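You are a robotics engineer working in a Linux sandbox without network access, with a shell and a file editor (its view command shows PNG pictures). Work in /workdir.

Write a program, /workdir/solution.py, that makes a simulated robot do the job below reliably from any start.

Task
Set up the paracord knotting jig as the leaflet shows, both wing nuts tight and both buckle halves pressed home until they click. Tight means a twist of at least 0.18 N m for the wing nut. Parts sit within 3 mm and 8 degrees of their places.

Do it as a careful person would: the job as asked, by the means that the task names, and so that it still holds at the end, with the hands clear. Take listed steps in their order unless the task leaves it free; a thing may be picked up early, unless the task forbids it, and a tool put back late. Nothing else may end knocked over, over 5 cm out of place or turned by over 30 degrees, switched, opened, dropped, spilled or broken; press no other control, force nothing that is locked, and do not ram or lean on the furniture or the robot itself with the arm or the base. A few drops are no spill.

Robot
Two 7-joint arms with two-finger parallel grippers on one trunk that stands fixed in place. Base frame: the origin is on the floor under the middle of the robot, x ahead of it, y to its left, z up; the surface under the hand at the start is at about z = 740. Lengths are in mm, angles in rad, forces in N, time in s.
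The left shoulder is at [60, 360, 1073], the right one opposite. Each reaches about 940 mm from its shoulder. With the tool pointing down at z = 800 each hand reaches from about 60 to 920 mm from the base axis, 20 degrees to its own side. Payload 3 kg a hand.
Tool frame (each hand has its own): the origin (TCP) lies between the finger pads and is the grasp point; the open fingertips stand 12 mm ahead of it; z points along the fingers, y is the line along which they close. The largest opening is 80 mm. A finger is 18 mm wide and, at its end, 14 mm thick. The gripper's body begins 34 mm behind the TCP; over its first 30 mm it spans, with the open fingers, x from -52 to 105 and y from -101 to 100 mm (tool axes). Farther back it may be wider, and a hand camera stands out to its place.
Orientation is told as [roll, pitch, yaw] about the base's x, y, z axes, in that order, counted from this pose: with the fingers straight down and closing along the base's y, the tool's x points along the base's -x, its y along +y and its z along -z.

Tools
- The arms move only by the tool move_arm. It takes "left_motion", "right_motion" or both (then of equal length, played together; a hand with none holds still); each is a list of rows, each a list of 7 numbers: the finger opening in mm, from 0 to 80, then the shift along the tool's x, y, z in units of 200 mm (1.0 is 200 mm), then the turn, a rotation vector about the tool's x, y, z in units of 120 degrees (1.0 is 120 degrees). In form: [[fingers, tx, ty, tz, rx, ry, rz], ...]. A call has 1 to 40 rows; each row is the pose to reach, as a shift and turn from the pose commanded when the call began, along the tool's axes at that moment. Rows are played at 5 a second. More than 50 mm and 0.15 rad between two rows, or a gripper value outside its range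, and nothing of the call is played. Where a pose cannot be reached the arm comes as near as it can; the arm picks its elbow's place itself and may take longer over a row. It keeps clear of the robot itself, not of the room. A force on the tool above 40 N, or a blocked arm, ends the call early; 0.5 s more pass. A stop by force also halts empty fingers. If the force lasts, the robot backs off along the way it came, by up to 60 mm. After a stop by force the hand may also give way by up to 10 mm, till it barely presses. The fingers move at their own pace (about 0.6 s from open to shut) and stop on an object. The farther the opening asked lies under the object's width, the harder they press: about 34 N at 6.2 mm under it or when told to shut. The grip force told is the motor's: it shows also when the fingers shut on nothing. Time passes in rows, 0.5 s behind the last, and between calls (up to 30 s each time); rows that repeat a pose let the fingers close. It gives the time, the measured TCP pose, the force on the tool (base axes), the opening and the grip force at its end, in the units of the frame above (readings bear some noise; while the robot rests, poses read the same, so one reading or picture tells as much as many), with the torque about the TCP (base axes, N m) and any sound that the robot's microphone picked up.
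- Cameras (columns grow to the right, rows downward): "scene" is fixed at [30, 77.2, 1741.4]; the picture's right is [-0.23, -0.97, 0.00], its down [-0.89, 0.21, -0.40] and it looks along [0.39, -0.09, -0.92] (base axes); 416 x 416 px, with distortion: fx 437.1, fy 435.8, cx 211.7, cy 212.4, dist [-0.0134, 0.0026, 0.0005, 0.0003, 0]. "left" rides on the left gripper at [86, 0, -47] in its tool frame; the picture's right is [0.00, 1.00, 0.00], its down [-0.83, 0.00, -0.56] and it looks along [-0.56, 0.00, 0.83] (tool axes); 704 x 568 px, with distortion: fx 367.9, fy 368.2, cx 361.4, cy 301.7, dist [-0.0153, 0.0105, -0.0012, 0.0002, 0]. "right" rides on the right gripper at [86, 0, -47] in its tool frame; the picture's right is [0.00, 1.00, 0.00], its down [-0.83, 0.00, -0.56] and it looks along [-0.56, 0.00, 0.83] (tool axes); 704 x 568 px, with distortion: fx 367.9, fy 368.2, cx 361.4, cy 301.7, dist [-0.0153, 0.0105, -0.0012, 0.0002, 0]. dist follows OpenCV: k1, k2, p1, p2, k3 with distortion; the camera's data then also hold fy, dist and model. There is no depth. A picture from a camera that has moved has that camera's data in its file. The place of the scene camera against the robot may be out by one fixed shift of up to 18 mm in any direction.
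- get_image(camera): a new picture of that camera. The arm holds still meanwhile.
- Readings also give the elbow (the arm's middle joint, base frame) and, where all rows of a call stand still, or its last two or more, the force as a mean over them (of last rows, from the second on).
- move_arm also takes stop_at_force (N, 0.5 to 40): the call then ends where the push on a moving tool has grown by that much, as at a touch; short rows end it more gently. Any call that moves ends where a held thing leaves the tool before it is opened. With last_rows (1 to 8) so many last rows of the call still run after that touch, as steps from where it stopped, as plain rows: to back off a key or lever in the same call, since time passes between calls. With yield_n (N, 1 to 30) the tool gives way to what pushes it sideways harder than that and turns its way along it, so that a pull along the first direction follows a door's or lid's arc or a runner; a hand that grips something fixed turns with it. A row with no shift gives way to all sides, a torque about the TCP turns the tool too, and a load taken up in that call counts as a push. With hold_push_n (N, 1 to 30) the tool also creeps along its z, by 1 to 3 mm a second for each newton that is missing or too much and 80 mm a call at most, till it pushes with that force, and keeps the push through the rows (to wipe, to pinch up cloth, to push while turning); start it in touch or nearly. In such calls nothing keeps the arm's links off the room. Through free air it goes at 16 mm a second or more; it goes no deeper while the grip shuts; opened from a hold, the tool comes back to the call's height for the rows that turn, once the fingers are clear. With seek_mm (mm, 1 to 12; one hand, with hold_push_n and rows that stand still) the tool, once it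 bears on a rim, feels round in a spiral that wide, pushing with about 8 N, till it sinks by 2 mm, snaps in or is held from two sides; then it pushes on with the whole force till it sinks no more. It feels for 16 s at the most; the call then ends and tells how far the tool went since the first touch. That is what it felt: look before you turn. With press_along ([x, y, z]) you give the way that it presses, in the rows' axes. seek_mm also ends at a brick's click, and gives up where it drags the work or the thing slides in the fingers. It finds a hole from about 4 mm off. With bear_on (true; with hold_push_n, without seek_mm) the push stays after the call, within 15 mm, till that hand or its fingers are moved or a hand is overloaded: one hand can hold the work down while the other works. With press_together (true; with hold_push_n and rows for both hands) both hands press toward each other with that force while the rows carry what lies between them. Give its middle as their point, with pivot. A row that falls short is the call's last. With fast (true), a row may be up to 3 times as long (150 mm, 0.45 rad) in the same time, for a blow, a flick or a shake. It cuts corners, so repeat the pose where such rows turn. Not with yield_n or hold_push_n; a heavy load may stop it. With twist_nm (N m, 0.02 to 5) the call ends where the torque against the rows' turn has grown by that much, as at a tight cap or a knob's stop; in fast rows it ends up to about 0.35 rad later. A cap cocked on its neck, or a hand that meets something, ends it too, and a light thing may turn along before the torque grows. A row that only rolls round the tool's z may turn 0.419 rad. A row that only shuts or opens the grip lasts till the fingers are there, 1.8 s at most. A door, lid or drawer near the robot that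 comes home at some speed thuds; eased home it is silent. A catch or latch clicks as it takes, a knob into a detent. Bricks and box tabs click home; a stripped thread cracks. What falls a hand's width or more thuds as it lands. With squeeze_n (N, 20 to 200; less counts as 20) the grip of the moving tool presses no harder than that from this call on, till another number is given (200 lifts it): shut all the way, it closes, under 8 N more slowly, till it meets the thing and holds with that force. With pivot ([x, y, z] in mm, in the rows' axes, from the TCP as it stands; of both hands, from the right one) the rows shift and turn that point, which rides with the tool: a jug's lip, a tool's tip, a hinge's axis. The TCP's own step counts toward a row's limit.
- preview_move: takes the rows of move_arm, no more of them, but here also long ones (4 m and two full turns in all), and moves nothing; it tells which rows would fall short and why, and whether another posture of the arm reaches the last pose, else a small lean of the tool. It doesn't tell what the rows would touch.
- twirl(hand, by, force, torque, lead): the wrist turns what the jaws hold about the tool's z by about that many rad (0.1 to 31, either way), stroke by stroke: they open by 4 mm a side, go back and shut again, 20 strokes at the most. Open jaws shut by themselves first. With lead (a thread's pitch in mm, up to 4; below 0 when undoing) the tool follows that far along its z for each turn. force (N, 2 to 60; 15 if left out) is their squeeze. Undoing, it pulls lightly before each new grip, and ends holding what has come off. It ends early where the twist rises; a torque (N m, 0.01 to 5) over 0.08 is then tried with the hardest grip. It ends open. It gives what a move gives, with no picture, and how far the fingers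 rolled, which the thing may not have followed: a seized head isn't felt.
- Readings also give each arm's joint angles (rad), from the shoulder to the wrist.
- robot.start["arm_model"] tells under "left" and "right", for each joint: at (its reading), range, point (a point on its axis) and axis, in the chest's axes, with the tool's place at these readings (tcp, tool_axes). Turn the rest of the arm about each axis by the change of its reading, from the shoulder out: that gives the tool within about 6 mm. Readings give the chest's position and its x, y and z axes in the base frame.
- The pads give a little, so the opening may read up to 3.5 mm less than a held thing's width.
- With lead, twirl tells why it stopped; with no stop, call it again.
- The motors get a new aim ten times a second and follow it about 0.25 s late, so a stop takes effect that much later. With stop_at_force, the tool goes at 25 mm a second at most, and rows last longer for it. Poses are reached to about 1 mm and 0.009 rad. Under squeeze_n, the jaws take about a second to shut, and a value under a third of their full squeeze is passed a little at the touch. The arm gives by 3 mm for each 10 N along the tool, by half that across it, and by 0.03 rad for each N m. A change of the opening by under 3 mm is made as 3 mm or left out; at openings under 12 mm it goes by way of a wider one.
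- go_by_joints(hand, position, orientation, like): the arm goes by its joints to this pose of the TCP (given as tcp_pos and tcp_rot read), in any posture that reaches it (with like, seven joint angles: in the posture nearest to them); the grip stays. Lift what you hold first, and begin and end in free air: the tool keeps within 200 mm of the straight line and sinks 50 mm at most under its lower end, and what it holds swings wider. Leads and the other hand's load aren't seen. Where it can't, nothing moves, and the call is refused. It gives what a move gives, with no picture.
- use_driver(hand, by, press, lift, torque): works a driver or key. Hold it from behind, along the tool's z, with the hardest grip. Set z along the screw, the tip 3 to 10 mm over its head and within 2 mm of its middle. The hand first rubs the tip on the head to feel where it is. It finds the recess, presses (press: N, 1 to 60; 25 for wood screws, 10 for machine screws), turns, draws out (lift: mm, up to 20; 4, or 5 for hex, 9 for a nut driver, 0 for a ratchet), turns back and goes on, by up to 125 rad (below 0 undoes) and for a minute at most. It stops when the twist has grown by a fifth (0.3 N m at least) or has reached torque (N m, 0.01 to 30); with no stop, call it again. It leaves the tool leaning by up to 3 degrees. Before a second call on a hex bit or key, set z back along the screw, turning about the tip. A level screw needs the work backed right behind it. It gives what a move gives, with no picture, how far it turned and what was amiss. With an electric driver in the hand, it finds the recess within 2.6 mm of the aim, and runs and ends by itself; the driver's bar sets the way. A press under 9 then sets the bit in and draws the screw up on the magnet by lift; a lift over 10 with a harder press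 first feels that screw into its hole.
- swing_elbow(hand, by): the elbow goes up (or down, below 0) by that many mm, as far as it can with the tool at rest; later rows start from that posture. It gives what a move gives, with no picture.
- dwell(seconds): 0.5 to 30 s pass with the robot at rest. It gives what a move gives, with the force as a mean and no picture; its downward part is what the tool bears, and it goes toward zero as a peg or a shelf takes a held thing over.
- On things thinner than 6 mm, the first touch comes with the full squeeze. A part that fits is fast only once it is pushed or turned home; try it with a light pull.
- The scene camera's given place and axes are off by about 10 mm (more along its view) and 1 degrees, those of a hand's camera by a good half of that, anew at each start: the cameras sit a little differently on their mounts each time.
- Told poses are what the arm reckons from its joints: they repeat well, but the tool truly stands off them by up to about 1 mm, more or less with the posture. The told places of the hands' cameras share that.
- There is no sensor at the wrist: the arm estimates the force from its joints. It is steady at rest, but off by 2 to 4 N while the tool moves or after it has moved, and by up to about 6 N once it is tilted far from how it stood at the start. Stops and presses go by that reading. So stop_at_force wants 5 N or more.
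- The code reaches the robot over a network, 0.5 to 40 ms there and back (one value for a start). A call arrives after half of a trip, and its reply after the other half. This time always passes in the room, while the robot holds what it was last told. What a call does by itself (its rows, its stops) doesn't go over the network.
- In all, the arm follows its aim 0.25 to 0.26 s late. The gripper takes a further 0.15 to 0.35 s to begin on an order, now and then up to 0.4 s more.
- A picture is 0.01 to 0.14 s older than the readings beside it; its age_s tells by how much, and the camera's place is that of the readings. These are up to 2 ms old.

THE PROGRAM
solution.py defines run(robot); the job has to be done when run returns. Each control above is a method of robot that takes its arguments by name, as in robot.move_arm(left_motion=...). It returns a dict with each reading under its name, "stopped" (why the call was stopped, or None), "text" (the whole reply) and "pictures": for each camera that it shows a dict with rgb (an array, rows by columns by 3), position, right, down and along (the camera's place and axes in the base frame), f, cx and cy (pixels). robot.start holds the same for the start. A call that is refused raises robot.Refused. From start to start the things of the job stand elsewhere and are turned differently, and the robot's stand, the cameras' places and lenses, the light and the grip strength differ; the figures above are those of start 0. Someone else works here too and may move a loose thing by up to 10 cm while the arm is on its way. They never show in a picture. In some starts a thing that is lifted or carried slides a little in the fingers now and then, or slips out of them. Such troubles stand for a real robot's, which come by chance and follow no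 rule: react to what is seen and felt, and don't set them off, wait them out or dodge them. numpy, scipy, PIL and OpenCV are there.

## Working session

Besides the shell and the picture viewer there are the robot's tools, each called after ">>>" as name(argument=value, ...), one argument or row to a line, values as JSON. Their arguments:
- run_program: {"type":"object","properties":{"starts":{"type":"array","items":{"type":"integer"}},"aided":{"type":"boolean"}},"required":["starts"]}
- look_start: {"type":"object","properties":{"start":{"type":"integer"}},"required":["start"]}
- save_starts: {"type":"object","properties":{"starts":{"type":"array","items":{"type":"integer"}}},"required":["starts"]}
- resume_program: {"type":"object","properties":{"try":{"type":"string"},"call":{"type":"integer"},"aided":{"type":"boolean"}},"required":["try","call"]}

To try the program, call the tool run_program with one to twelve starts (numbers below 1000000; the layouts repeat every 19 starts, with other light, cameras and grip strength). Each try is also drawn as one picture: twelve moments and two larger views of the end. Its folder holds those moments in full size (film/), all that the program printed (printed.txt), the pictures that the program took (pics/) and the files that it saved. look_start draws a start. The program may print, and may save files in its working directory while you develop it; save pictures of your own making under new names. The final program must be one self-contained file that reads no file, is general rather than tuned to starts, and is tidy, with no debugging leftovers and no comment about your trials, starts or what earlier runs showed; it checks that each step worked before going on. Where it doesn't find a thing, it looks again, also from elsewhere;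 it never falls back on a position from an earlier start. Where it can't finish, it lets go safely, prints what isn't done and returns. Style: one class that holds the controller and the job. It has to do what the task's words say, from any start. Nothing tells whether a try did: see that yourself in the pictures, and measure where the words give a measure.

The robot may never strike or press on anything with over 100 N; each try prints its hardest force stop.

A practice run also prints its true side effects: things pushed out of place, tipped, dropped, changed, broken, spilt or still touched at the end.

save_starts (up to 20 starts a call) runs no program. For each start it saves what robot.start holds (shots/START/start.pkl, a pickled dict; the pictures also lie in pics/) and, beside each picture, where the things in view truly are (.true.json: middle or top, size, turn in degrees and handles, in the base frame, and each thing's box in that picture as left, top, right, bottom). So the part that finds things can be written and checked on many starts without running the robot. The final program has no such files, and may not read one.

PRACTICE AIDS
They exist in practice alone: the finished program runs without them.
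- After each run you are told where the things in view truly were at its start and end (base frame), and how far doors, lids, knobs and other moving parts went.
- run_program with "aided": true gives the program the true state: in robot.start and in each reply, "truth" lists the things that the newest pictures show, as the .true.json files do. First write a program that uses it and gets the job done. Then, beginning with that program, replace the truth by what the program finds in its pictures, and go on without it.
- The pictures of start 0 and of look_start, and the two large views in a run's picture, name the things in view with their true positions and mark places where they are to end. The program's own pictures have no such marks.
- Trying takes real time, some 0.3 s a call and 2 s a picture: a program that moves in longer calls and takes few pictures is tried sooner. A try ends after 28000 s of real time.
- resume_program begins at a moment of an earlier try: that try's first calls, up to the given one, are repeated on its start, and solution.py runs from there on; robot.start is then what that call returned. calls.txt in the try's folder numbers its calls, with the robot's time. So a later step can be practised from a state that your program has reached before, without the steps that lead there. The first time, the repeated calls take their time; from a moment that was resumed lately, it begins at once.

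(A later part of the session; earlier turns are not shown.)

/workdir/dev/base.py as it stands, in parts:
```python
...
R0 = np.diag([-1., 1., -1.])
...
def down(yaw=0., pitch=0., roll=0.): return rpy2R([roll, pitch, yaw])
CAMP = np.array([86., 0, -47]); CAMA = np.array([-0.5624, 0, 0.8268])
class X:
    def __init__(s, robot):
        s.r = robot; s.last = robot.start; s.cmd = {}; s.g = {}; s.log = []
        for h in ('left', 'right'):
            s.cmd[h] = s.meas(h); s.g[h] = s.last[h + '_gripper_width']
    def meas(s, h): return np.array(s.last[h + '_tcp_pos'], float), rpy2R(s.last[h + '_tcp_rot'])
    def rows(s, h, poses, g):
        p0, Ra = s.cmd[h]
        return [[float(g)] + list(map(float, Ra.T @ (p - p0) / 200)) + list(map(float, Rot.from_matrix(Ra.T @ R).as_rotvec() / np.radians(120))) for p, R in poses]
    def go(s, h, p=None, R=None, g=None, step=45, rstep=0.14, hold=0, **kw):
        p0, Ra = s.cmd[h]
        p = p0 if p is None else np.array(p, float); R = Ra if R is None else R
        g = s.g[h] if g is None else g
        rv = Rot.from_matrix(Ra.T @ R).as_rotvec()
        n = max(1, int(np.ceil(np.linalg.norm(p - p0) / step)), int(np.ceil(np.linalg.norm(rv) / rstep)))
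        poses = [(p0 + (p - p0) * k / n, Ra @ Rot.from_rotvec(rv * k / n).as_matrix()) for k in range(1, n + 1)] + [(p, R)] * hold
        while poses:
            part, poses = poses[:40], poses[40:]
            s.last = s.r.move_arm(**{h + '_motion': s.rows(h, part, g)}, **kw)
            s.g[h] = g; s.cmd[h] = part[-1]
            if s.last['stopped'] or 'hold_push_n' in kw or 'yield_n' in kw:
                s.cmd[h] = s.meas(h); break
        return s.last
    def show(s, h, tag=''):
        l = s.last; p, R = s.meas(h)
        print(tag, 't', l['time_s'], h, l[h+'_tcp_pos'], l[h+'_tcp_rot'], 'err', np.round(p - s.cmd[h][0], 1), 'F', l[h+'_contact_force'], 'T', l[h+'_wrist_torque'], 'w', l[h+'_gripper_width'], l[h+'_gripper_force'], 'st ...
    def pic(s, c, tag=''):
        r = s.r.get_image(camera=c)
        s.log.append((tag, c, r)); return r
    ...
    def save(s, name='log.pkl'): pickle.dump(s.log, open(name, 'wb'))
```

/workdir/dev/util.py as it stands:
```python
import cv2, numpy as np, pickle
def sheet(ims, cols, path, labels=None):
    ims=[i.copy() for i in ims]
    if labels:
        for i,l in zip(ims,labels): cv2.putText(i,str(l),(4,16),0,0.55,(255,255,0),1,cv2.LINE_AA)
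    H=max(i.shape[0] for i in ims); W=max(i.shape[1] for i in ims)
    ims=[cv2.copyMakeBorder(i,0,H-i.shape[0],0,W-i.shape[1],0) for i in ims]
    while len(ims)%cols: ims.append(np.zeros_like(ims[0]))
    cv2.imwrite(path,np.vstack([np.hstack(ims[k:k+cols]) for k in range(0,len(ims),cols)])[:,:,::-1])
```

View /workdir/dev/v/a.png

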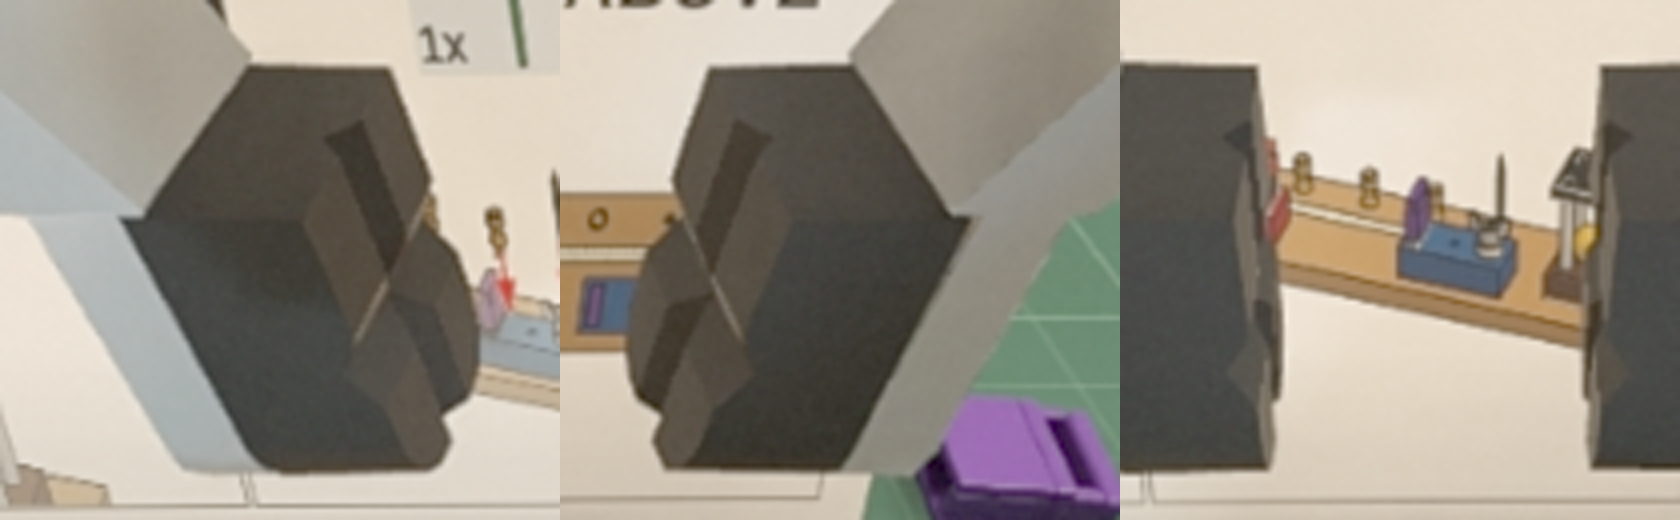

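```bash
cd /workdir && cat > dev/e3.py <<'EOF'
def run(robot):
    x = X(robot); h='left'
    rng=np.random.default_rng(0)
    x.go(h,[500,200,950],down())
    for k in range(4):
        T=np.array([500,200,920])+rng.uniform(-60,60,3); R=down(rng.uniform(-1,1))
        out=[]
        def e():
            p,Rm=x.meas(h); out.append(f"{np.round(p-T,1)} {np.round(1000*Rot.from_matrix(Rm@R.T).as_rotvec()).astype(int)}")
        x.go(h,T,R); e(); x.go(h,hold=2); e()
        for i in range(3):
            p,Rm=x.meas(h); x.go(h,x.cmd[h][0]+(T-p),R@Rm.T@x.cmd[h][1]); e()
        T=T-[0,0,20]; x.go(h,x.cmd[h][0]-[0,0,20],step=4); e()
        print(' | '.join(out))
    # outline of the hand
    x.go(h,[720,290,1000],down(),g=30)
    for yaw,tilts in ((-1.5708,(0,30,45,55,65,75)),(1.5708,(-15,-25,-35,-45))):
        x.go(h,[725,250,950],down(yaw))
        for t in tilts:
            R=down(yaw)@Rot.from_euler('y',t,degrees=True).as_matrix()
            if R[1,2]>0.01: R=down(yaw)@Rot.from_euler('y',-t,degrees=True).as_matrix()
            x.go(h,[735,240,860],R); x.go(h,[735,240,820 if t<0 else 790],R)
            x.go(h,[735,240,740],R,step=4,stop_at_force=6)
            print(t,'cam up' if R[2,0]>0 else 'cam down',x.last['left_tcp_pos'],x.last['left_contact_force'],x.last['left_wrist_torque'],(x.last['stopped'] or '')[:90])
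            if t==0: print(x.last['text'][:400])
            x.go(h,[735,240,860],R)
        x.go(h,[725,250,950],down(yaw))
    x.go(h,[500,300,1050],down())
    # handover
    H=np.array([430,0,1000.]); c=np.sqrt(.5)
    zg=np.array([0,c,-c]); xg=np.array([0,-c,-c]); Rg=np.column_stack([xg,np.cross(zg,xg),zg])
    zr=xg; xr=np.array([-1.,0,0]); Rr=np.column_stack([xr,np.cross(zr,xr),zr])
    x.go('right',[450,-150,1050],down(),g=44); x.go('right',H,Rg); x.show('right'); print(x.last['right_joint angles'])
    x.go(h,H-zr*120,Rr,g=30); x.show(h); print(x.last['left_joint angles'])
    r=robot.preview_move(left_motion=x.rows(h,[(H-zr*d,Rr) for d in (60,50,40,35,30,25,20,15,10,5,0,-5)],30))
    print(r['text'])
    x.go(h,H-zr*60,Rr)
    x.pic('left'); x.pic('right'); x.pic('scene')
    for d in (40,30,20,15,10,5,0):
        x.go(h,H-zr*d,Rr,step=4,stop_at_force=6); x.show(h,d); print(x.last['text'][:100].split('time_s')[0])
        if x.last['stopped']: break
    x.pic('left'); x.pic('right'); x.pic('scene')
    x.save()
EOF
cat dev/base.py dev/e3.py > solution.py
```

```text
(no output)
```

>>> run_program(
  starts=[0],
)

```text
start 0: the program ran to its end; ended at 110 s after 89 calls; force stops 2, the hardest at 40 N; side effects: none; picture: runs/005_start0/film.png
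truly, at the start (base frame, mm): jig board middle [560.0, -25.0, 772.0], turned -90.0 degrees; red end block middle [354.0, 149.0, 763.0], turned 40.0 degrees; nylon collar middle [442.0, 92.0, 744.0], turned 72.0 degrees; blue end block middle [413.0, -186.0, 764.0], turned 4.0 degrees; nylon collar middle [332.0, 57.0, 744.0], turned 97.0 degrees; rod block middle [450.0, 14.0, 758.0], turned -136.0 degrees; knotting rod middle [585.0, 307.0, 792.0], turned -85.0 degrees; cord peg middle [365.0, 291.0, 760.0], turned 89.0 degrees; knotting rod middle [589.0, 259.0, 792.0], turned -85.0 degrees; cord peg middle [565.0, 360.0, 760.0], turned -7.0 degrees; knotting rod middle [535.0, 303.0, 792.0], turned -85.0 degrees; cord peg middle [449.0, 190.0, 760.0], turned -49.0 degrees; knotting rod middle [539.0, 255.0, 792.0], turned -85.0 degrees; cord peg middle [345.0, -116.0, 760.0], turned 5.0 degrees; core ball middle [352.0, -338.0, 754.0], turned -83.0 degrees; rod spacer middle [403.0, -102.0, 745.0], turned 164.0 degrees
truly, at the end (base frame, mm): jig board middle [560.0, -25.0, 772.0], turned -90.0 degrees; red end block middle [354.0, 149.0, 763.0], turned 40.0 degrees; nylon collar middle [442.0, 92.0, 744.0], turned 72.0 degrees; blue end block middle [413.0, -186.0, 764.0], turned 4.0 degrees; nylon collar middle [332.0, 57.0, 744.0], turned 97.0 degrees; rod block middle [450.0, 14.0, 758.0], turned -136.0 degrees; knotting rod middle [585.0, 307.0, 792.0], turned -85.0 degrees; cord peg middle [365.0, 291.0, 760.0], turned 89.0 degrees; knotting rod middle [589.0, 259.0, 792.0], turned -85.0 degrees; cord peg middle [565.0, 360.0, 760.0], turned -7.0 degrees; knotting rod middle [535.0, 303.0, 792.0], turned -85.0 degrees; cord peg middle [449.0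, 190.0, 760.0], turned -49.0 degrees; knotting rod middle [539.0, 255.0, 792.0], turned -85.0 degrees; cord peg middle [345.0, -116.0, 760.0], turned 5.0 degrees; core ball middle [352.0, -338.0, 754.0], turned -83.0 degrees; rod spacer middle [403.0, -102.0, 745.0], turned 164.0 degrees
 241.5, 755.0] [2.1, -0.9, 3.2] [0.2, 0.14, -0.11] stopped in row 11 (left hand): the force on the tool changed by as much as was asked; the 
45 cam down [734.7, 239.0, 772.7] [1.2, 0.3, 0.1] [-0.12, 0.02, -0.06] stopped in row 6 (left hand): the force on the tool changed by as much as was asked; the c
55 cam down [735.1, 240.2, 790.1] [1.1, 0.6, 2.2] [0.0, 0.11, -0.15] stopped in row 2 (left hand): the force on the tool changed by as much as was asked; the c
65 cam down [736.1, 240.6, 809.3] [2.4, -0.1, 1.9] [0.05, 0.15, -0.24] stopped in row 2 (left hand): the force on the tool changed by as much as was asked; the c
75 cam down [734.9, 240.5, 827.1] [2.0, 2.4, 3.1] [0.04, 0.13, -0.22] stopped in row 2 (left hand): the force on the tool changed by as much as was asked; the c
-15 cam up [721.9, 264.1, 881.6] [2.3, -0.1, 0.9] [-0.15, 0.2, 0.05] 
-25 cam up [726.3, 247.1, 959.6] [3.1, 0.4, 0.2] [-0.19, 0.18, -0.1] 
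-35 cam up [725.4, 241.6, 975.5] [1.8, -2.6, 1.3] [0.31, 0.17, -0.09] 
-45 cam up [725.9, 232.4, 1011.1] [2.9, 1.5, 0.7] [-0.3, 0.12, -0.27] 
 t 100.6 right [430.1, 0.3, 1000.8] [-0.002, -0.791, 1.571] err [0.1 0.3 0.8] F [1.0, -0.4, -0.1] T [0.2, 0.09, 0.1] w 43.9 0.1 stop None
[0.934, -0.101, -0.241, 2.492, 1.292, 0.581, -1.955]
 t 101.3 left [731.2, 198.7, 1180.5] [0.0, 0.099, 1.888] err [301.2 113.8  95.6] F [1.8, 0.6, 0.1] T [-0.07, 0.14, 0.06] w 29.9 0.0 stop None
[-0.457, 1.386, 2.122, 1.143, -1.569, 2.061, -3.643]
every row is in reach
40 t 103.8 left [733.8, 191.9, 1100.7] [0.0, 0.098, 1.888] err [303.8 163.6  72.4] F [1.2, -0.5, -0.7] T [-0.09, -0.11, -0.04] w 29.9 0.1 stop None

30 t 104.9 left [734.8, 191.2, 1090.5] [0.0, 0.099, 1.89] err [304.8 170.   69.3] F [0.7, 0.3, 2.3] T [-0.04, -0.05, 0.04] w 29.9 0.0 stop None

20 t 106.0 left [735.0, 189.7, 1080.7] [0.0, 0.099, 1.889] err [305.  175.6  66.6] F [0.1, -0.8, 1.7] T [0.06, -0.06, 0.07] w 29.9 0.1 stop None

15 t 106.9 left [734.9, 189.8, 1075.8] [-0.002, 0.098, 1.89] err [304.9 179.2  65.2] F [0.2, -0.4, 0.8] T [-0.02, 0.05, 0.02] w 29.9 0.1 stop None

10 t 107.8 left [735.2, 189.2, 1070.7] [0.0, 0.099, 1.89] err [305.2 182.1  63.6] F [1.2, 0.4, 2.0] T [-0.13, 0.04, -0.11] w 29.9 0.2 stop None

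5 t 108.7 left [735.1, 188.6, 1066.5] [0.0, 0.099, 1.888] err [305.1 185.1  63. ] F [2.3, -0.5, 0.9] T [0.0, 0.07, -0.09] w 29.9 0.0 stop None

0 t 109.6 left [735.5, 187.5, 1061.2] [0.0, 0.099, 1.888] err [305.5 187.5  61.2] F [2.2, -0.1, 0.7] T [-0.01, 0.21, -0.03] w 29.9 0.1 stop None
```

```bash
cd /workdir; cat runs/005*/printed.txt | head -c 5000
```

```text
[ 0.5 -0.5  0.1] [ 5  1 -2] | [ 0.5 -0.5  0.2] [4 0 4] | [ 0.1  0.9 -0. ] [-4  3 -5] | [-0.  -0.4 -0.3] [ 0 -4  0] | [-0.1 -0.4 -0.3] [ 0 -4  0] | [-0.  -0.7  0.4] [ 0 -4  0]
[-0.1 -0.   0.3] [-4 -2  0] | [-0.2 -0.3  0.2] [-4 -2 -3] | [0.  0.5 0.2] [ 4 -4  5] | [ 0.1  0.3 -0.8] [-1  7 -5] | [ 0.2 -0.1  0.5] [1 0 3] | [ 0.5 -0.2  0.5] [ 0 -1  3]
[-0.1 -0.  -0.2] [-4  2  0] | [-0.4 -0.1 -0.4] [-3  1  2] | [-0.4 -0.1 -0.4] [-3  1  2] | [ 0.7 -0.5  1. ] [6 0 2] | [ 0.1  1.2 -0.2] [-3  1 -7] | [0.5 0.9 0.2] [-3  1 -7]
[ 0.1  1.1 -0.2] [-1 -4  0] | [-0.1  0.1 -0.1] [-1 -4  0] | [ 0.   0.1 -0.1] [0 4 0] | [ 0.   0.1 -0.1] [0 4 0] | [-0.1  0.2 -0.1] [ 0 -4  0] | [-0.2 -0.   0.3] [ 0 -4  0]
0 cam down [734.5, 239.0, 752.4] [0.9, 0.2, 1.4] [-0.04, 0.03, -0.1] stopped in row 12 (left hand): the force on the tool changed by as much as was asked; the 
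time_s: 40.0
left_tcp_pos: [734.5, 239.0, 752.4]
left_tcp_rot: [-0.002, 0.0, -1.571]
left_contact_force: [0.9, 0.2, 1.4]
left_wrist_torque: [-0.04, 0.03, -0.1]
left_gripper_width: 29.9
left_gripper_force: 0.1
left_joint angles: [0.033, 0.888, 0.162, 1.595, -0.201, 0.675, -1.276]
left_elbow: [356.0, 337.0, 1209.1]
right_tcp_pos: [603.9, -215.9, 1071.4]
right_tcp_rot: [-0.004, -0.002, 0.002]
right_c
30 cam down [735.5, 241.5, 755.0] [2.1, -0.9, 3.2] [0.2, 0.14, -0.11] stopped in row 11 (left hand): the force on the tool changed by as much as was asked; the 
45 cam down [734.7, 239.0, 772.7] [1.2, 0.3, 0.1] [-0.12, 0.02, -0.06] stopped in row 6 (left hand): the force on the tool changed by as much as was asked; the c
55 cam down [735.1, 240.2, 790.1] [1.1, 0.6, 2.2] [0.0, 0.11, -0.15] stopped in row 2 (left hand): the force on the tool changed by as much as was asked; the c
65 cam down [736.1, 240.6, 809.3] [2.4, -0.1, 1.9] [0.05, 0.15, -0.24] stopped in row 2 (left hand): the force on the tool changed by as much as was asked; the c
75 cam down [734.9, 240.5, 827.1] [2.0, 2.4, 3.1] [0.04, 0.13, -0.22] stopped in row 2 (left hand): the force on the tool changed by as much as was asked; the c
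-15 cam up [721.9, 264.1, 881.6] [2.3, -0.1, 0.9] [-0.15, 0.2, 0.05] 
-25 cam up [726.3, 247.1, 959.6] [3.1, 0.4, 0.2] [-0.19, 0.18, -0.1] 
-35 cam up [725.4, 241.6, 975.5] [1.8, -2.6, 1.3] [0.31, 0.17, -0.09] 
-45 cam up [725.9, 232.4, 1011.1] [2.9, 1.5, 0.7] [-0.3, 0.12, -0.27] 
 t 100.6 right [430.1, 0.3, 1000.8] [-0.002, -0.791, 1.571] err [0.1 0.3 0.8] F [1.0, -0.4, -0.1] T [0.2, 0.09, 0.1] w 43.9 0.1 stop None
[0.934, -0.101, -0.241, 2.492, 1.292, 0.581, -1.955]
 t 101.3 left [731.2, 198.7, 1180.5] [0.0, 0.099, 1.888] err [301.2 113.8  95.6] F [1.8, 0.6, 0.1] T [-0.07, 0.14, 0.06] w 29.9 0.0 stop None
[-0.457, 1.386, 2.122, 1.143, -1.569, 2.061, -3.643]
every row is in reach
40 t 103.8 left [733.8, 191.9, 1100.7] [0.0, 0.098, 1.888] err [303.8 163.6  72.4] F [1.2, -0.5, -0.7] T [-0.09, -0.11, -0.04] w 29.9 0.1 stop None

30 t 104.9 left [734.8, 191.2, 1090.5] [0.0, 0.099, 1.89] err [304.8 170.   69.3] F [0.7, 0.3, 2.3] T [-0.04, -0.05, 0.04] w 29.9 0.0 stop None

20 t 106.0 left [735.0, 189.7, 1080.7] [0.0, 0.099, 1.889] err [305.  175.6  66.6] F [0.1, -0.8, 1.7] T [0.06, -0.06, 0.07] w 29.9 0.1 stop None

15 t 106.9 left [734.9, 189.8, 1075.8] [-0.002, 0.098, 1.89] err [304.9 179.2  65.2] F [0.2, -0.4, 0.8] T [-0.02, 0.05, 0.02] w 29.9 0.1 stop None

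10 t 107.8 left [735.2, 189.2, 1070.7] [0.0, 0.099, 1.89] err [305.2 182.1  63.6] F [1.2, 0.4, 2.0] T [-0.13, 0.04, -0.11] w 29.9 0.2 stop None

5 t 108.7 left [735.1, 188.6, 1066.5] [0.0, 0.099, 1.888] err [305.1 185.1  63. ] F [2.3, -0.5, 0.9] T [0.0, 0.07, -0.09] w 29.9 0.0 stop None

0 t 109.6 left [735.5, 187.5, 1061.2] [0.0, 0.099, 1.888] err [305.5 187.5  61.2] F [2.2, -0.1, 0.7] T [-0.01, 0.21, -0.03] w 29.9 0.1 stop None
```

```bash
cd /workdir && python3 - <<'EOF'
s=open('dev/base.py').read()
s=s.replace("""        rv = Rot.from_matrix(Ra.T @ R).as_rotvec()
        n = max(1, int(np.ceil(np.linalg.norm(p - p0) / step)), int(np.ceil(np.linalg.norm(rv) / rstep)))
        poses = [(p0 + (p - p0) * k / n, Ra @ Rot.from_rotvec(rv * k / n).as_matrix()) for k in range(1, n + 1)] + [(p, R)] * hold
""","""        a, b = split(h, p0, Ra), split(h, p, R)
        n = max(1, int(np.ceil(np.linalg.norm(p - p0) / step)), int(np.ceil(np.linalg.norm(b - a) / rstep)))
        poses = [(p0 + (p - p0) * k / n, join(a + (b - a) * k / n)) for k in range(1, n + 1)] + [(p, R)] * hold
""")
s=s.replace("class X:","""def join(a): return Rot.from_rotvec([a[0], a[1], 0]).as_matrix() @ down(a[2])
def split(h, p, R):
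    ax = np.cross([0, 0, -1.], R[:, 2]); n = np.linalg.norm(ax)
    sw = ax / max(n, 1e-9) * np.arctan2(n, -R[2, 2])
    T = Rot.from_rotvec(-sw).as_matrix() @ R @ R0
    sg = 1 if h == 'left' else -1
    mid = np.arctan2(p[1] - 360 * sg, p[0] - 60) - 0.785 * sg
    return np.array([sw[0], sw[1], mid + (np.arctan2(T[1, 0], T[0, 0]) - mid + np.pi) % (2 * np.pi) - np.pi])
class X:""")
s=s.replace("if s.last['stopped'] or","if np.linalg.norm(s.meas(h)[0] - part[-1][0]) > 6 and not s.last['stopped']: print('SHORT', s.last['text'][:300])\n            if s.last['stopped'] or np.linalg.norm(s.meas(h)[0] - part[-1][0]) > 6 or")
open('dev/base.py','w').write(s)
EOF
cat > dev/e3.py <<'EOF'
def run(robot):
    x = X(robot); h='left'
    x.go(h,[720,290,1000],down(),g=30)
    for yaw,tilts in ((1.5708,(35,45,55,65,75)),(-1.5708,(35,40))):
        x.go(h,[725,250,950],down(yaw))
        for t in tilts:
            R=down(yaw)@Rot.from_euler('y',t,degrees=True).as_matrix()
            if R[1,2]>0.01: R=down(yaw)@Rot.from_euler('y',-t,degrees=True).as_matrix()
            x.go(h,[735,240,860],R); x.go(h,[735,240,810],R)
            x.go(h,[735,240,740],R,step=3,stop_at_force=6)
            print(t,'cam up' if R[2,0]>0 else 'cam down',x.last['left_tcp_pos'],x.last['left_joint angles'],(x.last['stopped'] or '')[:30])
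            x.go(h,[735,240,860],R)
        x.go(h,[725,250,950],down(yaw))
    x.go(h,[500,300,1050],down())
    # handover
    H=np.array([430,0,1000.]); c=np.sqrt(.5)
    zg=np.array([0,c,-c]); xg=np.array([0,-c,-c]); Rg=np.column_stack([xg,np.cross(zg,xg),zg])
    zr=xg; xr=np.array([-1.,0,0]); Rr=np.column_stack([xr,np.cross(zr,xr),zr])
    x.go('right',[450,-150,1050],down(),g=44); x.go('right',H,Rg); x.show('right'); print(x.last['right_joint angles'])
    x.go(h,H-zr*120,Rr,g=30); x.show(h); print(x.last['left_joint angles'])
    r=robot.preview_move(left_motion=x.rows(h,[(H-zr*d,Rr) for d in (60,50,40,35,30,25,20,15,10,5,0,-5)],30))
    print(r['text'])
    x.go(h,H-zr*60,Rr)
    x.pic('left'); x.pic('right'); x.pic('scene')
    for d in (40,30,20,15,10,5,0):
        x.go(h,H-zr*d,Rr,step=4,stop_at_force=6); x.show(h,d); print(x.last['text'][:200].split('time_s')[0])
        if x.last['stopped']: break
    x.pic('left'); x.pic('right'); x.pic('scene')
    x.save()
EOF
cat dev/base.py dev/e3.py > solution.py
```

```text
(no output)
```

>>> run_program(
  starts=[0],
)

```text
start 0: the program ran to its end; ended at 83 s after 51 calls; force stops 0; side effects: none; picture: runs/006_start0/film.png
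truly, at the start (base frame, mm): jig board middle [560.0, -25.0, 772.0], turned -90.0 degrees; red end block middle [354.0, 149.0, 763.0], turned 40.0 degrees; nylon collar middle [442.0, 92.0, 744.0], turned 72.0 degrees; blue end block middle [413.0, -186.0, 764.0], turned 4.0 degrees; nylon collar middle [332.0, 57.0, 744.0], turned 97.0 degrees; rod block middle [450.0, 14.0, 758.0], turned -136.0 degrees; knotting rod middle [585.0, 307.0, 792.0], turned -85.0 degrees; cord peg middle [365.0, 291.0, 760.0], turned 89.0 degrees; knotting rod middle [589.0, 259.0, 792.0], turned -85.0 degrees; cord peg middle [565.0, 360.0, 760.0], turned -7.0 degrees; knotting rod middle [535.0, 303.0, 792.0], turned -85.0 degrees; cord peg middle [449.0, 190.0, 760.0], turned -49.0 degrees; knotting rod middle [539.0, 255.0, 792.0], turned -85.0 degrees; cord peg middle [345.0, -116.0, 760.0], turned 5.0 degrees; core ball middle [352.0, -338.0, 754.0], turned -83.0 degrees; rod spacer middle [403.0, -102.0, 745.0], turned 164.0 degrees
truly, at the end (base frame, mm): jig board middle [560.0, -25.0, 772.0], turned -90.0 degrees; red end block middle [354.0, 149.0, 763.0], turned 40.0 degrees; nylon collar middle [442.0, 92.0, 744.0], turned 72.0 degrees; blue end block middle [413.0, -186.0, 764.0], turned 4.0 degrees; nylon collar middle [332.0, 57.0, 744.0], turned 97.0 degrees; rod block middle [450.0, 14.0, 758.0], turned -136.0 degrees; knotting rod middle [585.0, 307.0, 792.0], turned -85.0 degrees; cord peg middle [365.0, 291.0, 760.0], turned 89.0 degrees; knotting rod middle [589.0, 259.0, 792.0], turned -85.0 degrees; cord peg middle [565.0, 360.0, 760.0], turned -7.0 degrees; knotting rod middle [535.0, 303.0, 792.0], turned -85.0 degrees; cord peg middle [449.0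, 190.0, 760.0], turned -49.0 degrees; knotting rod middle [539.0, 255.0, 792.0], turned -85.0 degrees; cord peg middle [345.0, -116.0, 760.0], turned 5.0 degrees; core ball middle [352.0, -338.0, 754.0], turned -83.0 degrees; rod spacer middle [403.0, -102.0, 745.0], turned 164.0 degrees
35 cam up [735.0, 239.8, 755.1] [-0.061, 0.913, 0.161, 1.578, 0.726, 0.775, 1.044] stopped in row 21 (left hand):
45 cam up [735.8, 240.2, 755.2] [-0.147, 0.96, 0.216, 1.536, 0.84, 0.874, 0.934] stopped in row 21 (left hand):
55 cam up [734.3, 239.5, 756.9] [-0.225, 1.014, 0.265, 1.492, 0.925, 0.993, 0.831] stopped in row 20 (left hand):
65 cam up [735.2, 240.3, 767.9] [-0.291, 1.063, 0.307, 1.445, 0.986, 1.119, 0.78] stopped in row 16 (left hand):
75 cam up [734.6, 239.8, 778.6] [-0.356, 1.126, 0.354, 1.398, 1.047, 1.246, 0.733] stopped in row 12 (left hand):
35 cam down [735.8, 240.4, 755.3] [-0.438, 1.035, 0.6, 1.611, 0.168, 0.651, -1.792] stopped in row 21 (left hand):
40 cam down [735.4, 240.7, 762.8] [-0.492, 1.052, 0.651, 1.613, 0.209, 0.674, -1.843] stopped in row 19 (left hand):
 t 73.1 right [430.4, 0.2, 1000.9] [-0.009, -0.78, 1.58] err [0.4 0.2 0.9] F [0.8, -1.0, -0.2] T [0.33, -0.04, -0.03] w 43.9 0.0 stop None
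[0.754, -0.098, -0.063, 2.489, 1.288, 0.593, -1.951]
 t 75.0 left [428.5, 89.4, 1086.6] [-0.795, -0.002, -0.005] err [-1.5  4.5  1.7] F [2.6, -0.6, 0.0] T [-0.14, 0.12, -0.27] w 30.6 0.0 stop None
[0.143, -0.419, 0.274, 2.571, 1.108, 0.96, -0.269]
every row is in reach
40 t 77.5 left [428.6, 31.9, 1031.0] [-0.794, -0.002, -0.006] err [-1.4  3.6  2.7] F [2.0, 1.3, 0.1] T [-0.28, -0.02, -0.18] w 30.6 0.0 stop None

30 t 78.6 left [428.2, 24.6, 1023.7] [-0.794, -0.002, -0.006] err [-1.8  3.4  2.5] F [0.0, 2.5, 1.5] T [-0.28, -0.02, 0.08] w 30.6 0.1 stop None

20 t 79.7 left [428.7, 17.3, 1016.8] [-0.794, -0.002, -0.006] err [-1.3  3.2  2.7] F [2.6, 1.6, 1.3] T [-0.09, 0.19, -0.06] w 30.6 0.1 stop None

15 t 80.6 left [427.8, 14.3, 1013.3] [-0.794, -0.002, -0.006] err [-2.2  3.7  2.7] F [3.6, 0.8, 2.8] T [0.06, 0.3, -0.22] w 30.6 0.0 stop None

10 t 81.6 left [428.7, 11.4, 1010.9] [-0.799, -0.002, -0.003] err [-1.3  4.3  3.8] F [1.7, 3.1, 3.7] T [-0.26, 0.06, -0.22] w 30.6 0.1 stop None

5 t 82.8 left [428.2, 10.0, 1009.8] [-0.806, -0.004, -0.002] err [0. 0. 0.] F [2.4, 2.0, 1.9] T [-0.08, 0.11, -0.22] w 30.6 0.0 stop stopped in row 2 (left hand): the force on the tool changed by as much as was asked (hand on the other arm); the commanded pose now lies on the row's line, as far along as the tool got
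```

```bash
cd /workdir; cat runs/006*/printed.txt | head -c 1800
```

```text
35 cam up [735.0, 239.8, 755.1] [-0.061, 0.913, 0.161, 1.578, 0.726, 0.775, 1.044] stopped in row 21 (left hand):
45 cam up [735.8, 240.2, 755.2] [-0.147, 0.96, 0.216, 1.536, 0.84, 0.874, 0.934] stopped in row 21 (left hand):
55 cam up [734.3, 239.5, 756.9] [-0.225, 1.014, 0.265, 1.492, 0.925, 0.993, 0.831] stopped in row 20 (left hand):
65 cam up [735.2, 240.3, 767.9] [-0.291, 1.063, 0.307, 1.445, 0.986, 1.119, 0.78] stopped in row 16 (left hand):
75 cam up [734.6, 239.8, 778.6] [-0.356, 1.126, 0.354, 1.398, 1.047, 1.246, 0.733] stopped in row 12 (left hand):
35 cam down [735.8, 240.4, 755.3] [-0.438, 1.035, 0.6, 1.611, 0.168, 0.651, -1.792] stopped in row 21 (left hand):
40 cam down [735.4, 240.7, 762.8] [-0.492, 1.052, 0.651, 1.613, 0.209, 0.674, -1.843] stopped in row 19 (left hand):
 t 73.1 right [430.4, 0.2, 1000.9] [-0.009, -0.78, 1.58] err [0.4 0.2 0.9] F [0.8, -1.0, -0.2] T [0.33, -0.04, -0.03] w 43.9 0.0 stop None
[0.754, -0.098, -0.063, 2.489, 1.288, 0.593, -1.951]
 t 75.0 left [428.5, 89.4, 1086.6] [-0.795, -0.002, -0.005] err [-1.5  4.5  1.7] F [2.6, -0.6, 0.0] T [-0.14, 0.12, -0.27] w 30.6 0.0 stop None
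[0.143, -0.419, 0.274, 2.571, 1.108, 0.96, -0.269]
every row is in reach
40 t 77.5 left [428.6, 31.9, 1031.0] [-0.794, -0.002, -0.006] err [-1.4  3.6  2.7] F [2.0, 1.3, 0.1] T [-0.28, -0.02, -0.18] w 30.6 0.0 stop None

30 t 78.6 left [428.2, 24.6, 1023.7] [-0.794, -0.002, -0.006] err [-1.8  3.4  2.5] F [0.0, 2.5, 1.5] T [-0.28, -0.02, 0.08] w 30.6 0.1 stop None

20 t 79.7 left [428.7, 17.3, 1016.8] [-0.794, -0.002, -0.006] err [-1.3  3.2  2.7] F [2.6, 1.6, 1.3] T [-0.09, 0.19, -0.06] w 30.6 0.1 stop None

15 t 80.6 left [427.8, 14.3, 1013.3] [-0.794, -0.002, -0.006] err [-2.2  3.7  2.7] F [3.6, 0.8, 2.8] T [0.06, 0.3, -0.22] w 30.6 0.0 stop None

10 t 81.6
```

```bash
cd /workdir; python3 - <<'EOF'
import sys; sys.path.insert(0,'dev')
from util import *
L=pickle.load(open('runs/006_start0/log.pkl','rb'))
ims=[l[2]['pictures'][l[1]]['rgb'] for l in L]
sheet([ims[0],ims[1],cv2.resize(ims[5][100:330,80:360],None,fx=2.4,fy=2.4,interpolation=cv2.INTER_CUBIC),ims[3]],2,'dev/v/a.png')
EOF
```

```text
(no output)
```

View /workdir/dev/v/a.png

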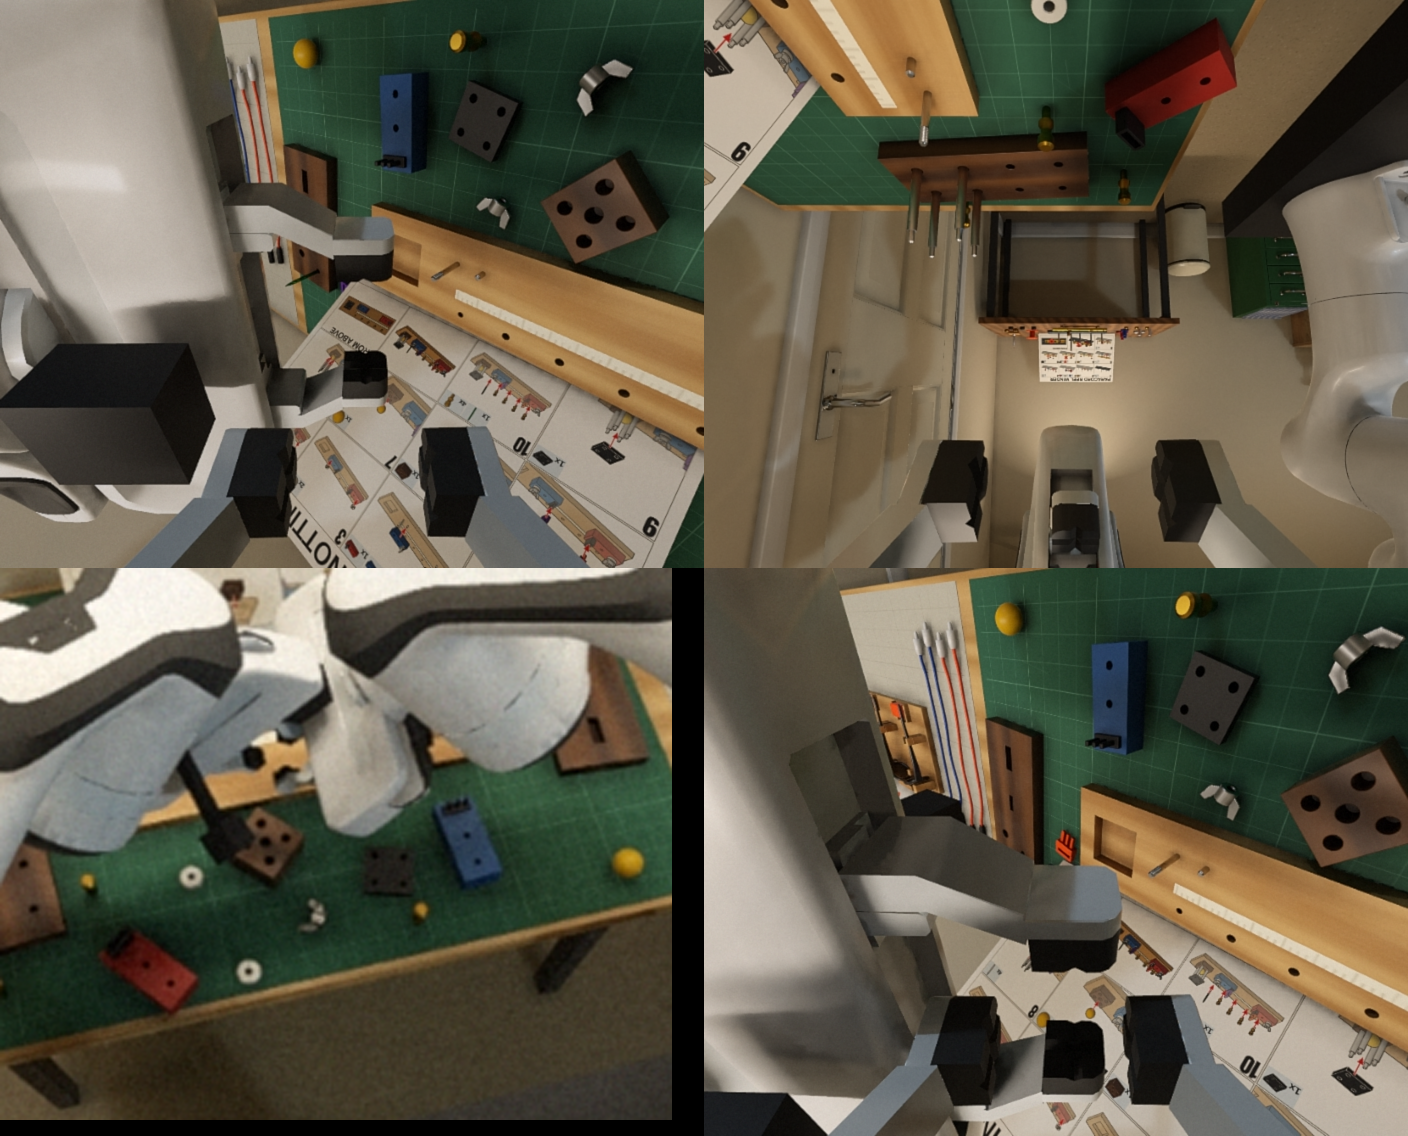

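View /workdir/runs/006_start0/film.png

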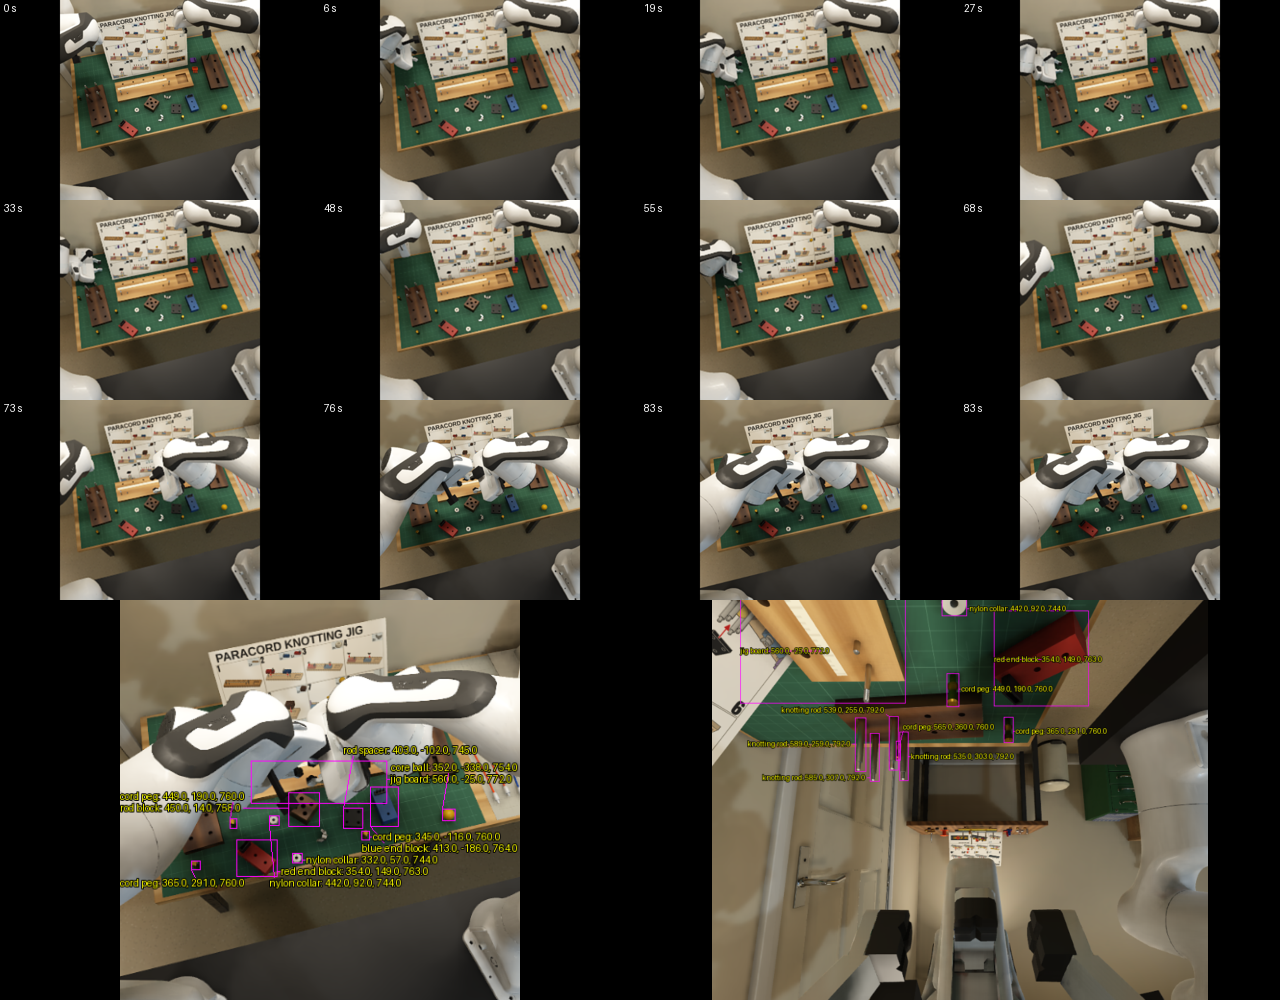

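```bash
cd /workdir
cat > dev/e4.py <<'EOF'
def run(robot):
    x = X(robot)
    def P(h, tag):
        r = robot.get_image(camera=h); x.log.append((tag, h, {k:v for k,v in x.last.items() if k not in ('pictures','truth','text')}, r['pictures'][h], r.get('truth')))
    tr = robot.start['truth']
    things = tr if isinstance(tr, list) else [t for v in tr.values() for t in (v if isinstance(v, list) else v['things'])]
    b = np.array([t for t in things if t['name']=='jig board'][0]['centre']); bx, by = b[:2]
    for h, s in (('left',1),('right',-1)):
        x.go(h, [450, 25+s*190, 1080], down(0,0.42), g=80)
    for h in ('left','right'): P(h,'over')
    for h, s in (('left',1),('right',-1)):
        x.go(h, [380, s*400, 1050], down(0,0.0))
    for h, s in (('left',1),('right',-1)):
        x.go(h, [bx-30, by+s*70, 950], down())
        for yaw, pitch, dy, g in ((0,0,70,80),(0.8,0.0,70,80),(-0.8,0,70,0),(0,0.55,-50,0),(0,0.55,130,80)):
            R=down(yaw,pitch); t=np.array([bx,by+s*dy,760])+ -220*(R@CAMA)-R@CAMP
            x.go(h,t,R,g=g,hold=2); P(h,'cal')
        for dx,dy in ((-150,0 if s>0 else -50),(-150,s*300),(70,s*320)):
            x.go(h,[bx+dx-20,by+dy,960],down(0,0.42),g=80); P(h,'survey')
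        r=x.last=robot.go_by_joints(hand=h,position=[380,s*400,1050],orientation=[0,0,0],like=[0,-0.6,0,2.6,0,1.0,0]); x.cmd[h]=(np.array([380,s*400,1050.]),down())
        print(r['text'].split('time_s')[0]); x.show(h); print(r[h+'_joint angles'])
        r=x.last=robot.go_by_joints(hand=h,position=[382,s*400,1050],orientation=[0,0,0],like=r[h+'_joint angles']); x.cmd[h]=(np.array([382,s*400,1050.]),down())
        x.show(h); print(r[h+'_joint angles'])
    x.save()
EOF
cat dev/base.py dev/e4.py > solution.py
```

```text
(no output)
```

>>> run_program(
  starts=[0,1],
  aided=true,
)

```text
start 0: the program ran to its end; ended at 52 s after 44 calls; force stops 0; side effects: none; picture: runs/007_start0/film.png
truly, at the start (base frame, mm): jig board middle [560.0, -25.0, 772.0], turned -90.0 degrees; red end block middle [354.0, 149.0, 763.0], turned 40.0 degrees; nylon collar middle [442.0, 92.0, 744.0], turned 72.0 degrees; blue end block middle [413.0, -186.0, 764.0], turned 4.0 degrees; nylon collar middle [332.0, 57.0, 744.0], turned 97.0 degrees; rod block middle [450.0, 14.0, 758.0], turned -136.0 degrees; knotting rod middle [585.0, 307.0, 792.0], turned -85.0 degrees; cord peg middle [365.0, 291.0, 760.0], turned 89.0 degrees; knotting rod middle [589.0, 259.0, 792.0], turned -85.0 degrees; cord peg middle [565.0, 360.0, 760.0], turned -7.0 degrees; knotting rod middle [535.0, 303.0, 792.0], turned -85.0 degrees; cord peg middle [449.0, 190.0, 760.0], turned -49.0 degrees; knotting rod middle [539.0, 255.0, 792.0], turned -85.0 degrees; cord peg middle [345.0, -116.0, 760.0], turned 5.0 degrees; core ball middle [352.0, -338.0, 754.0], turned -83.0 degrees; rod spacer middle [403.0, -102.0, 745.0], turned 164.0 degrees
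truly, at the end (base frame, mm): jig board middle [560.0, -25.0, 772.0], turned -90.0 degrees; red end block middle [354.0, 149.0, 763.0], turned 40.0 degrees; nylon collar middle [442.0, 92.0, 744.0], turned 72.0 degrees; blue end block middle [413.0, -186.0, 764.0], turned 4.0 degrees; nylon collar middle [332.0, 57.0, 744.0], turned 97.0 degrees; rod block middle [450.0, 14.0, 758.0], turned -136.0 degrees; knotting rod middle [585.0, 307.0, 792.0], turned -85.0 degrees; cord peg middle [365.0, 291.0, 760.0], turned 89.0 degrees; knotting rod middle [589.0, 259.0, 792.0], turned -85.0 degrees; cord peg middle [565.0, 360.0, 760.0], turned -7.0 degrees; knotting rod middle [535.0, 303.0, 792.0], turned -85.0 degrees; cord peg middle [449.0, 190.0, 760.0], turned -49.0 degrees; knotting rod middle [539.0, 255.0, 792.0], turned -85.0 degrees; cord peg middle [345.0, -116.0, 760.0], turned 5.0 degrees; core ball middle [352.0, -338.0, 754.0], turned -83.0 degrees; rod spacer middle [403.0, -102.0, 745.0], turned 164.0 degrees

 t 28.7 left [380.3, 400.2, 1050.6] [0.002, 0.002, -0.002] err [0.3 0.2 0.6] F [1.5, -2.4, -0.3] T [0.1, 0.03, 0.06] w 79.8 0.1 stop None
[-0.089, -0.703, -0.031, 2.768, -0.026, 1.079, -0.105]
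 t 29.4 left [382.0, 399.7, 1049.7] [0.003, 0.005, -0.002] err [ 0.  -0.3 -0.3] F [0.2, -1.9, -0.6] T [0.07, -0.03, 0.03] w 79.8 0.0 stop None
[-0.089, -0.696, -0.031, 2.766, -0.026, 1.077, -0.103]

 t 51.4 right [379.9, -399.5, 1050.1] [-0.004, 0.002, 0.002] err [-0.1  0.5  0.1] F [1.1, 2.0, -1.8] T [-0.28, 0.1, 0.11] w 79.6 0.1 stop None
[-0.15, -0.707, 0.028, 2.772, 0.017, 1.077, -0.14]
 t 52.1 right [382.0, -400.2, 1050.2] [-0.004, 0.004, 0.002] err [ 0.  -0.2  0.2] F [-0.2, 0.6, 1.3] T [-0.07, -0.07, 0.02] w 79.6 0.1 stop None
[-0.15, -0.698, 0.028, 2.766, 0.016, 1.075, -0.14]

start 1: the program ran to its end; ended at 54 s after 44 calls; force stops 0; side effects: none; picture: runs/007_start1/film.png
truly, at the start (base frame, mm): jig board middle [522.0, 135.0, 772.0], turned -91.0 degrees; red end block middle [338.0, 253.0, 763.0], turned -109.0 degrees; nylon collar middle [701.0, 462.0, 744.0], turned 14.0 degrees; blue end block middle [335.0, 53.0, 764.0], turned 113.0 degrees; nylon collar middle [557.0, -99.0, 744.0], turned 39.0 degrees; rod block middle [362.0, 154.0, 758.0], turned -167.0 degrees; knotting rod middle [532.0, 434.0, 792.0], turned -90.0 degrees; cord peg middle [288.0, 395.0, 760.0], turned -73.0 degrees; knotting rod middle [532.0, 386.0, 792.0], turned -90.0 degrees; cord peg middle [429.0, 482.0, 760.0], turned 172.0 degrees; knotting rod middle [482.0, 434.0, 792.0], turned -90.0 degrees; cord peg middle [482.0, 483.0, 760.0], turned 24.0 degrees; knotting rod middle [482.0, 386.0, 792.0], turned -90.0 degrees; cord peg middle [430.0, 205.0, 760.0], turned -177.0 degrees; core ball middle [410.0, -61.0, 754.0], turned 58.0 degrees; rod spacer middle [414.0, 38.0, 745.0], turned -103.0 degrees
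truly, at the end (base frame, mm): jig board middle [522.0, 135.0, 772.0], turned -91.0 degrees; red end block middle [338.0, 253.0, 763.0], turned -109.0 degrees; nylon collar middle [701.0, 462.0, 744.0], turned 14.0 degrees; blue end block middle [335.0, 53.0, 764.0], turned 113.0 degrees; nylon collar middle [557.0, -99.0, 744.0], turned 39.0 degrees; rod block middle [362.0, 154.0, 758.0], turned -167.0 degrees; knotting rod middle [532.0, 434.0, 792.0], turned -90.0 degrees; cord peg middle [288.0, 395.0, 760.0], turned -73.0 degrees; knotting rod middle [532.0, 386.0, 792.0], turned -90.0 degrees; cord peg middle [429.0, 482.0, 760.0], turned 172.0 degrees; knotting rod middle [482.0, 434.0, 792.0], turned -90.0 degrees; cord peg middle [482.0, 483.0, 760.0], turned 24.0 degrees; knotting rod middle [482.0, 386.0, 792.0], turned -90.0 degrees; cord peg middle [430.0, 205.0, 760.0], turned -177.0 degrees; core ball middle [410.0, -61.0, 754.0], turned 58.0 degrees; rod spacer middle [414.0, 38.0, 745.0], turned -103.0 degrees

 t 29.6 left [380.1, 399.9, 1049.8] [0.001, 0.004, 0.002] err [ 0.1 -0.1 -0.2] F [1.0, -0.4, -1.3] T [0.03, 0.23, -0.02] w 79.9 0.0 stop None
[-0.079, -0.705, -0.042, 2.77, -0.033, 1.079, -0.094]
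 t 30.4 left [382.3, 400.1, 1049.9] [0.001, 0.004, 0.002] err [ 0.3  0.1 -0.1] F [0.5, -0.9, -2.0] T [-0.01, 0.14, -0.05] w 79.9 0.0 stop None
[-0.079, -0.696, -0.042, 2.765, -0.033, 1.077, -0.094]
SHORT time_s: 43.7
left_tcp_pos: [382.3, 400.1, 1050.0]
left_tcp_rot: [0.001, 0.004, 0.002]
left_contact_force: [-0.1, 0.0, -1.0]
left_wrist_torque: [-0.07, 0.06, -0.08]
left_gripper_width: 79.9
left_gripper_force: 0.0
left_joint angles: [-0.079, -0.696, -0.042, 2.765, -0.033, 1.075, -0.094]
left_elbow: [

 t 53.5 right [379.7, -400.2, 1049.8] [0.003, 0.002, -0.002] err [-0.3 -0.2 -0.2] F [-0.8, -0.7, -0.1] T [0.14, -0.21, -0.06] w 79.5 0.1 stop None
[-0.091, -0.707, -0.037, 2.773, -0.023, 1.077, -0.106]
 t 54.3 right [381.9, -399.7, 1049.7] [0.003, 0.004, -0.002] err [-0.1  0.3 -0.3] F [-0.4, -1.1, -0.3] T [0.06, -0.17, -0.09] w 79.5 0.1 stop None
[-0.089, -0.696, -0.033, 2.766, -0.021, 1.075, -0.103]
```

```bash
cd /workdir; ls runs
```

```text
002_start4
003_start0
004_start0
005_start0
006_start0
007_start0
007_start1
```

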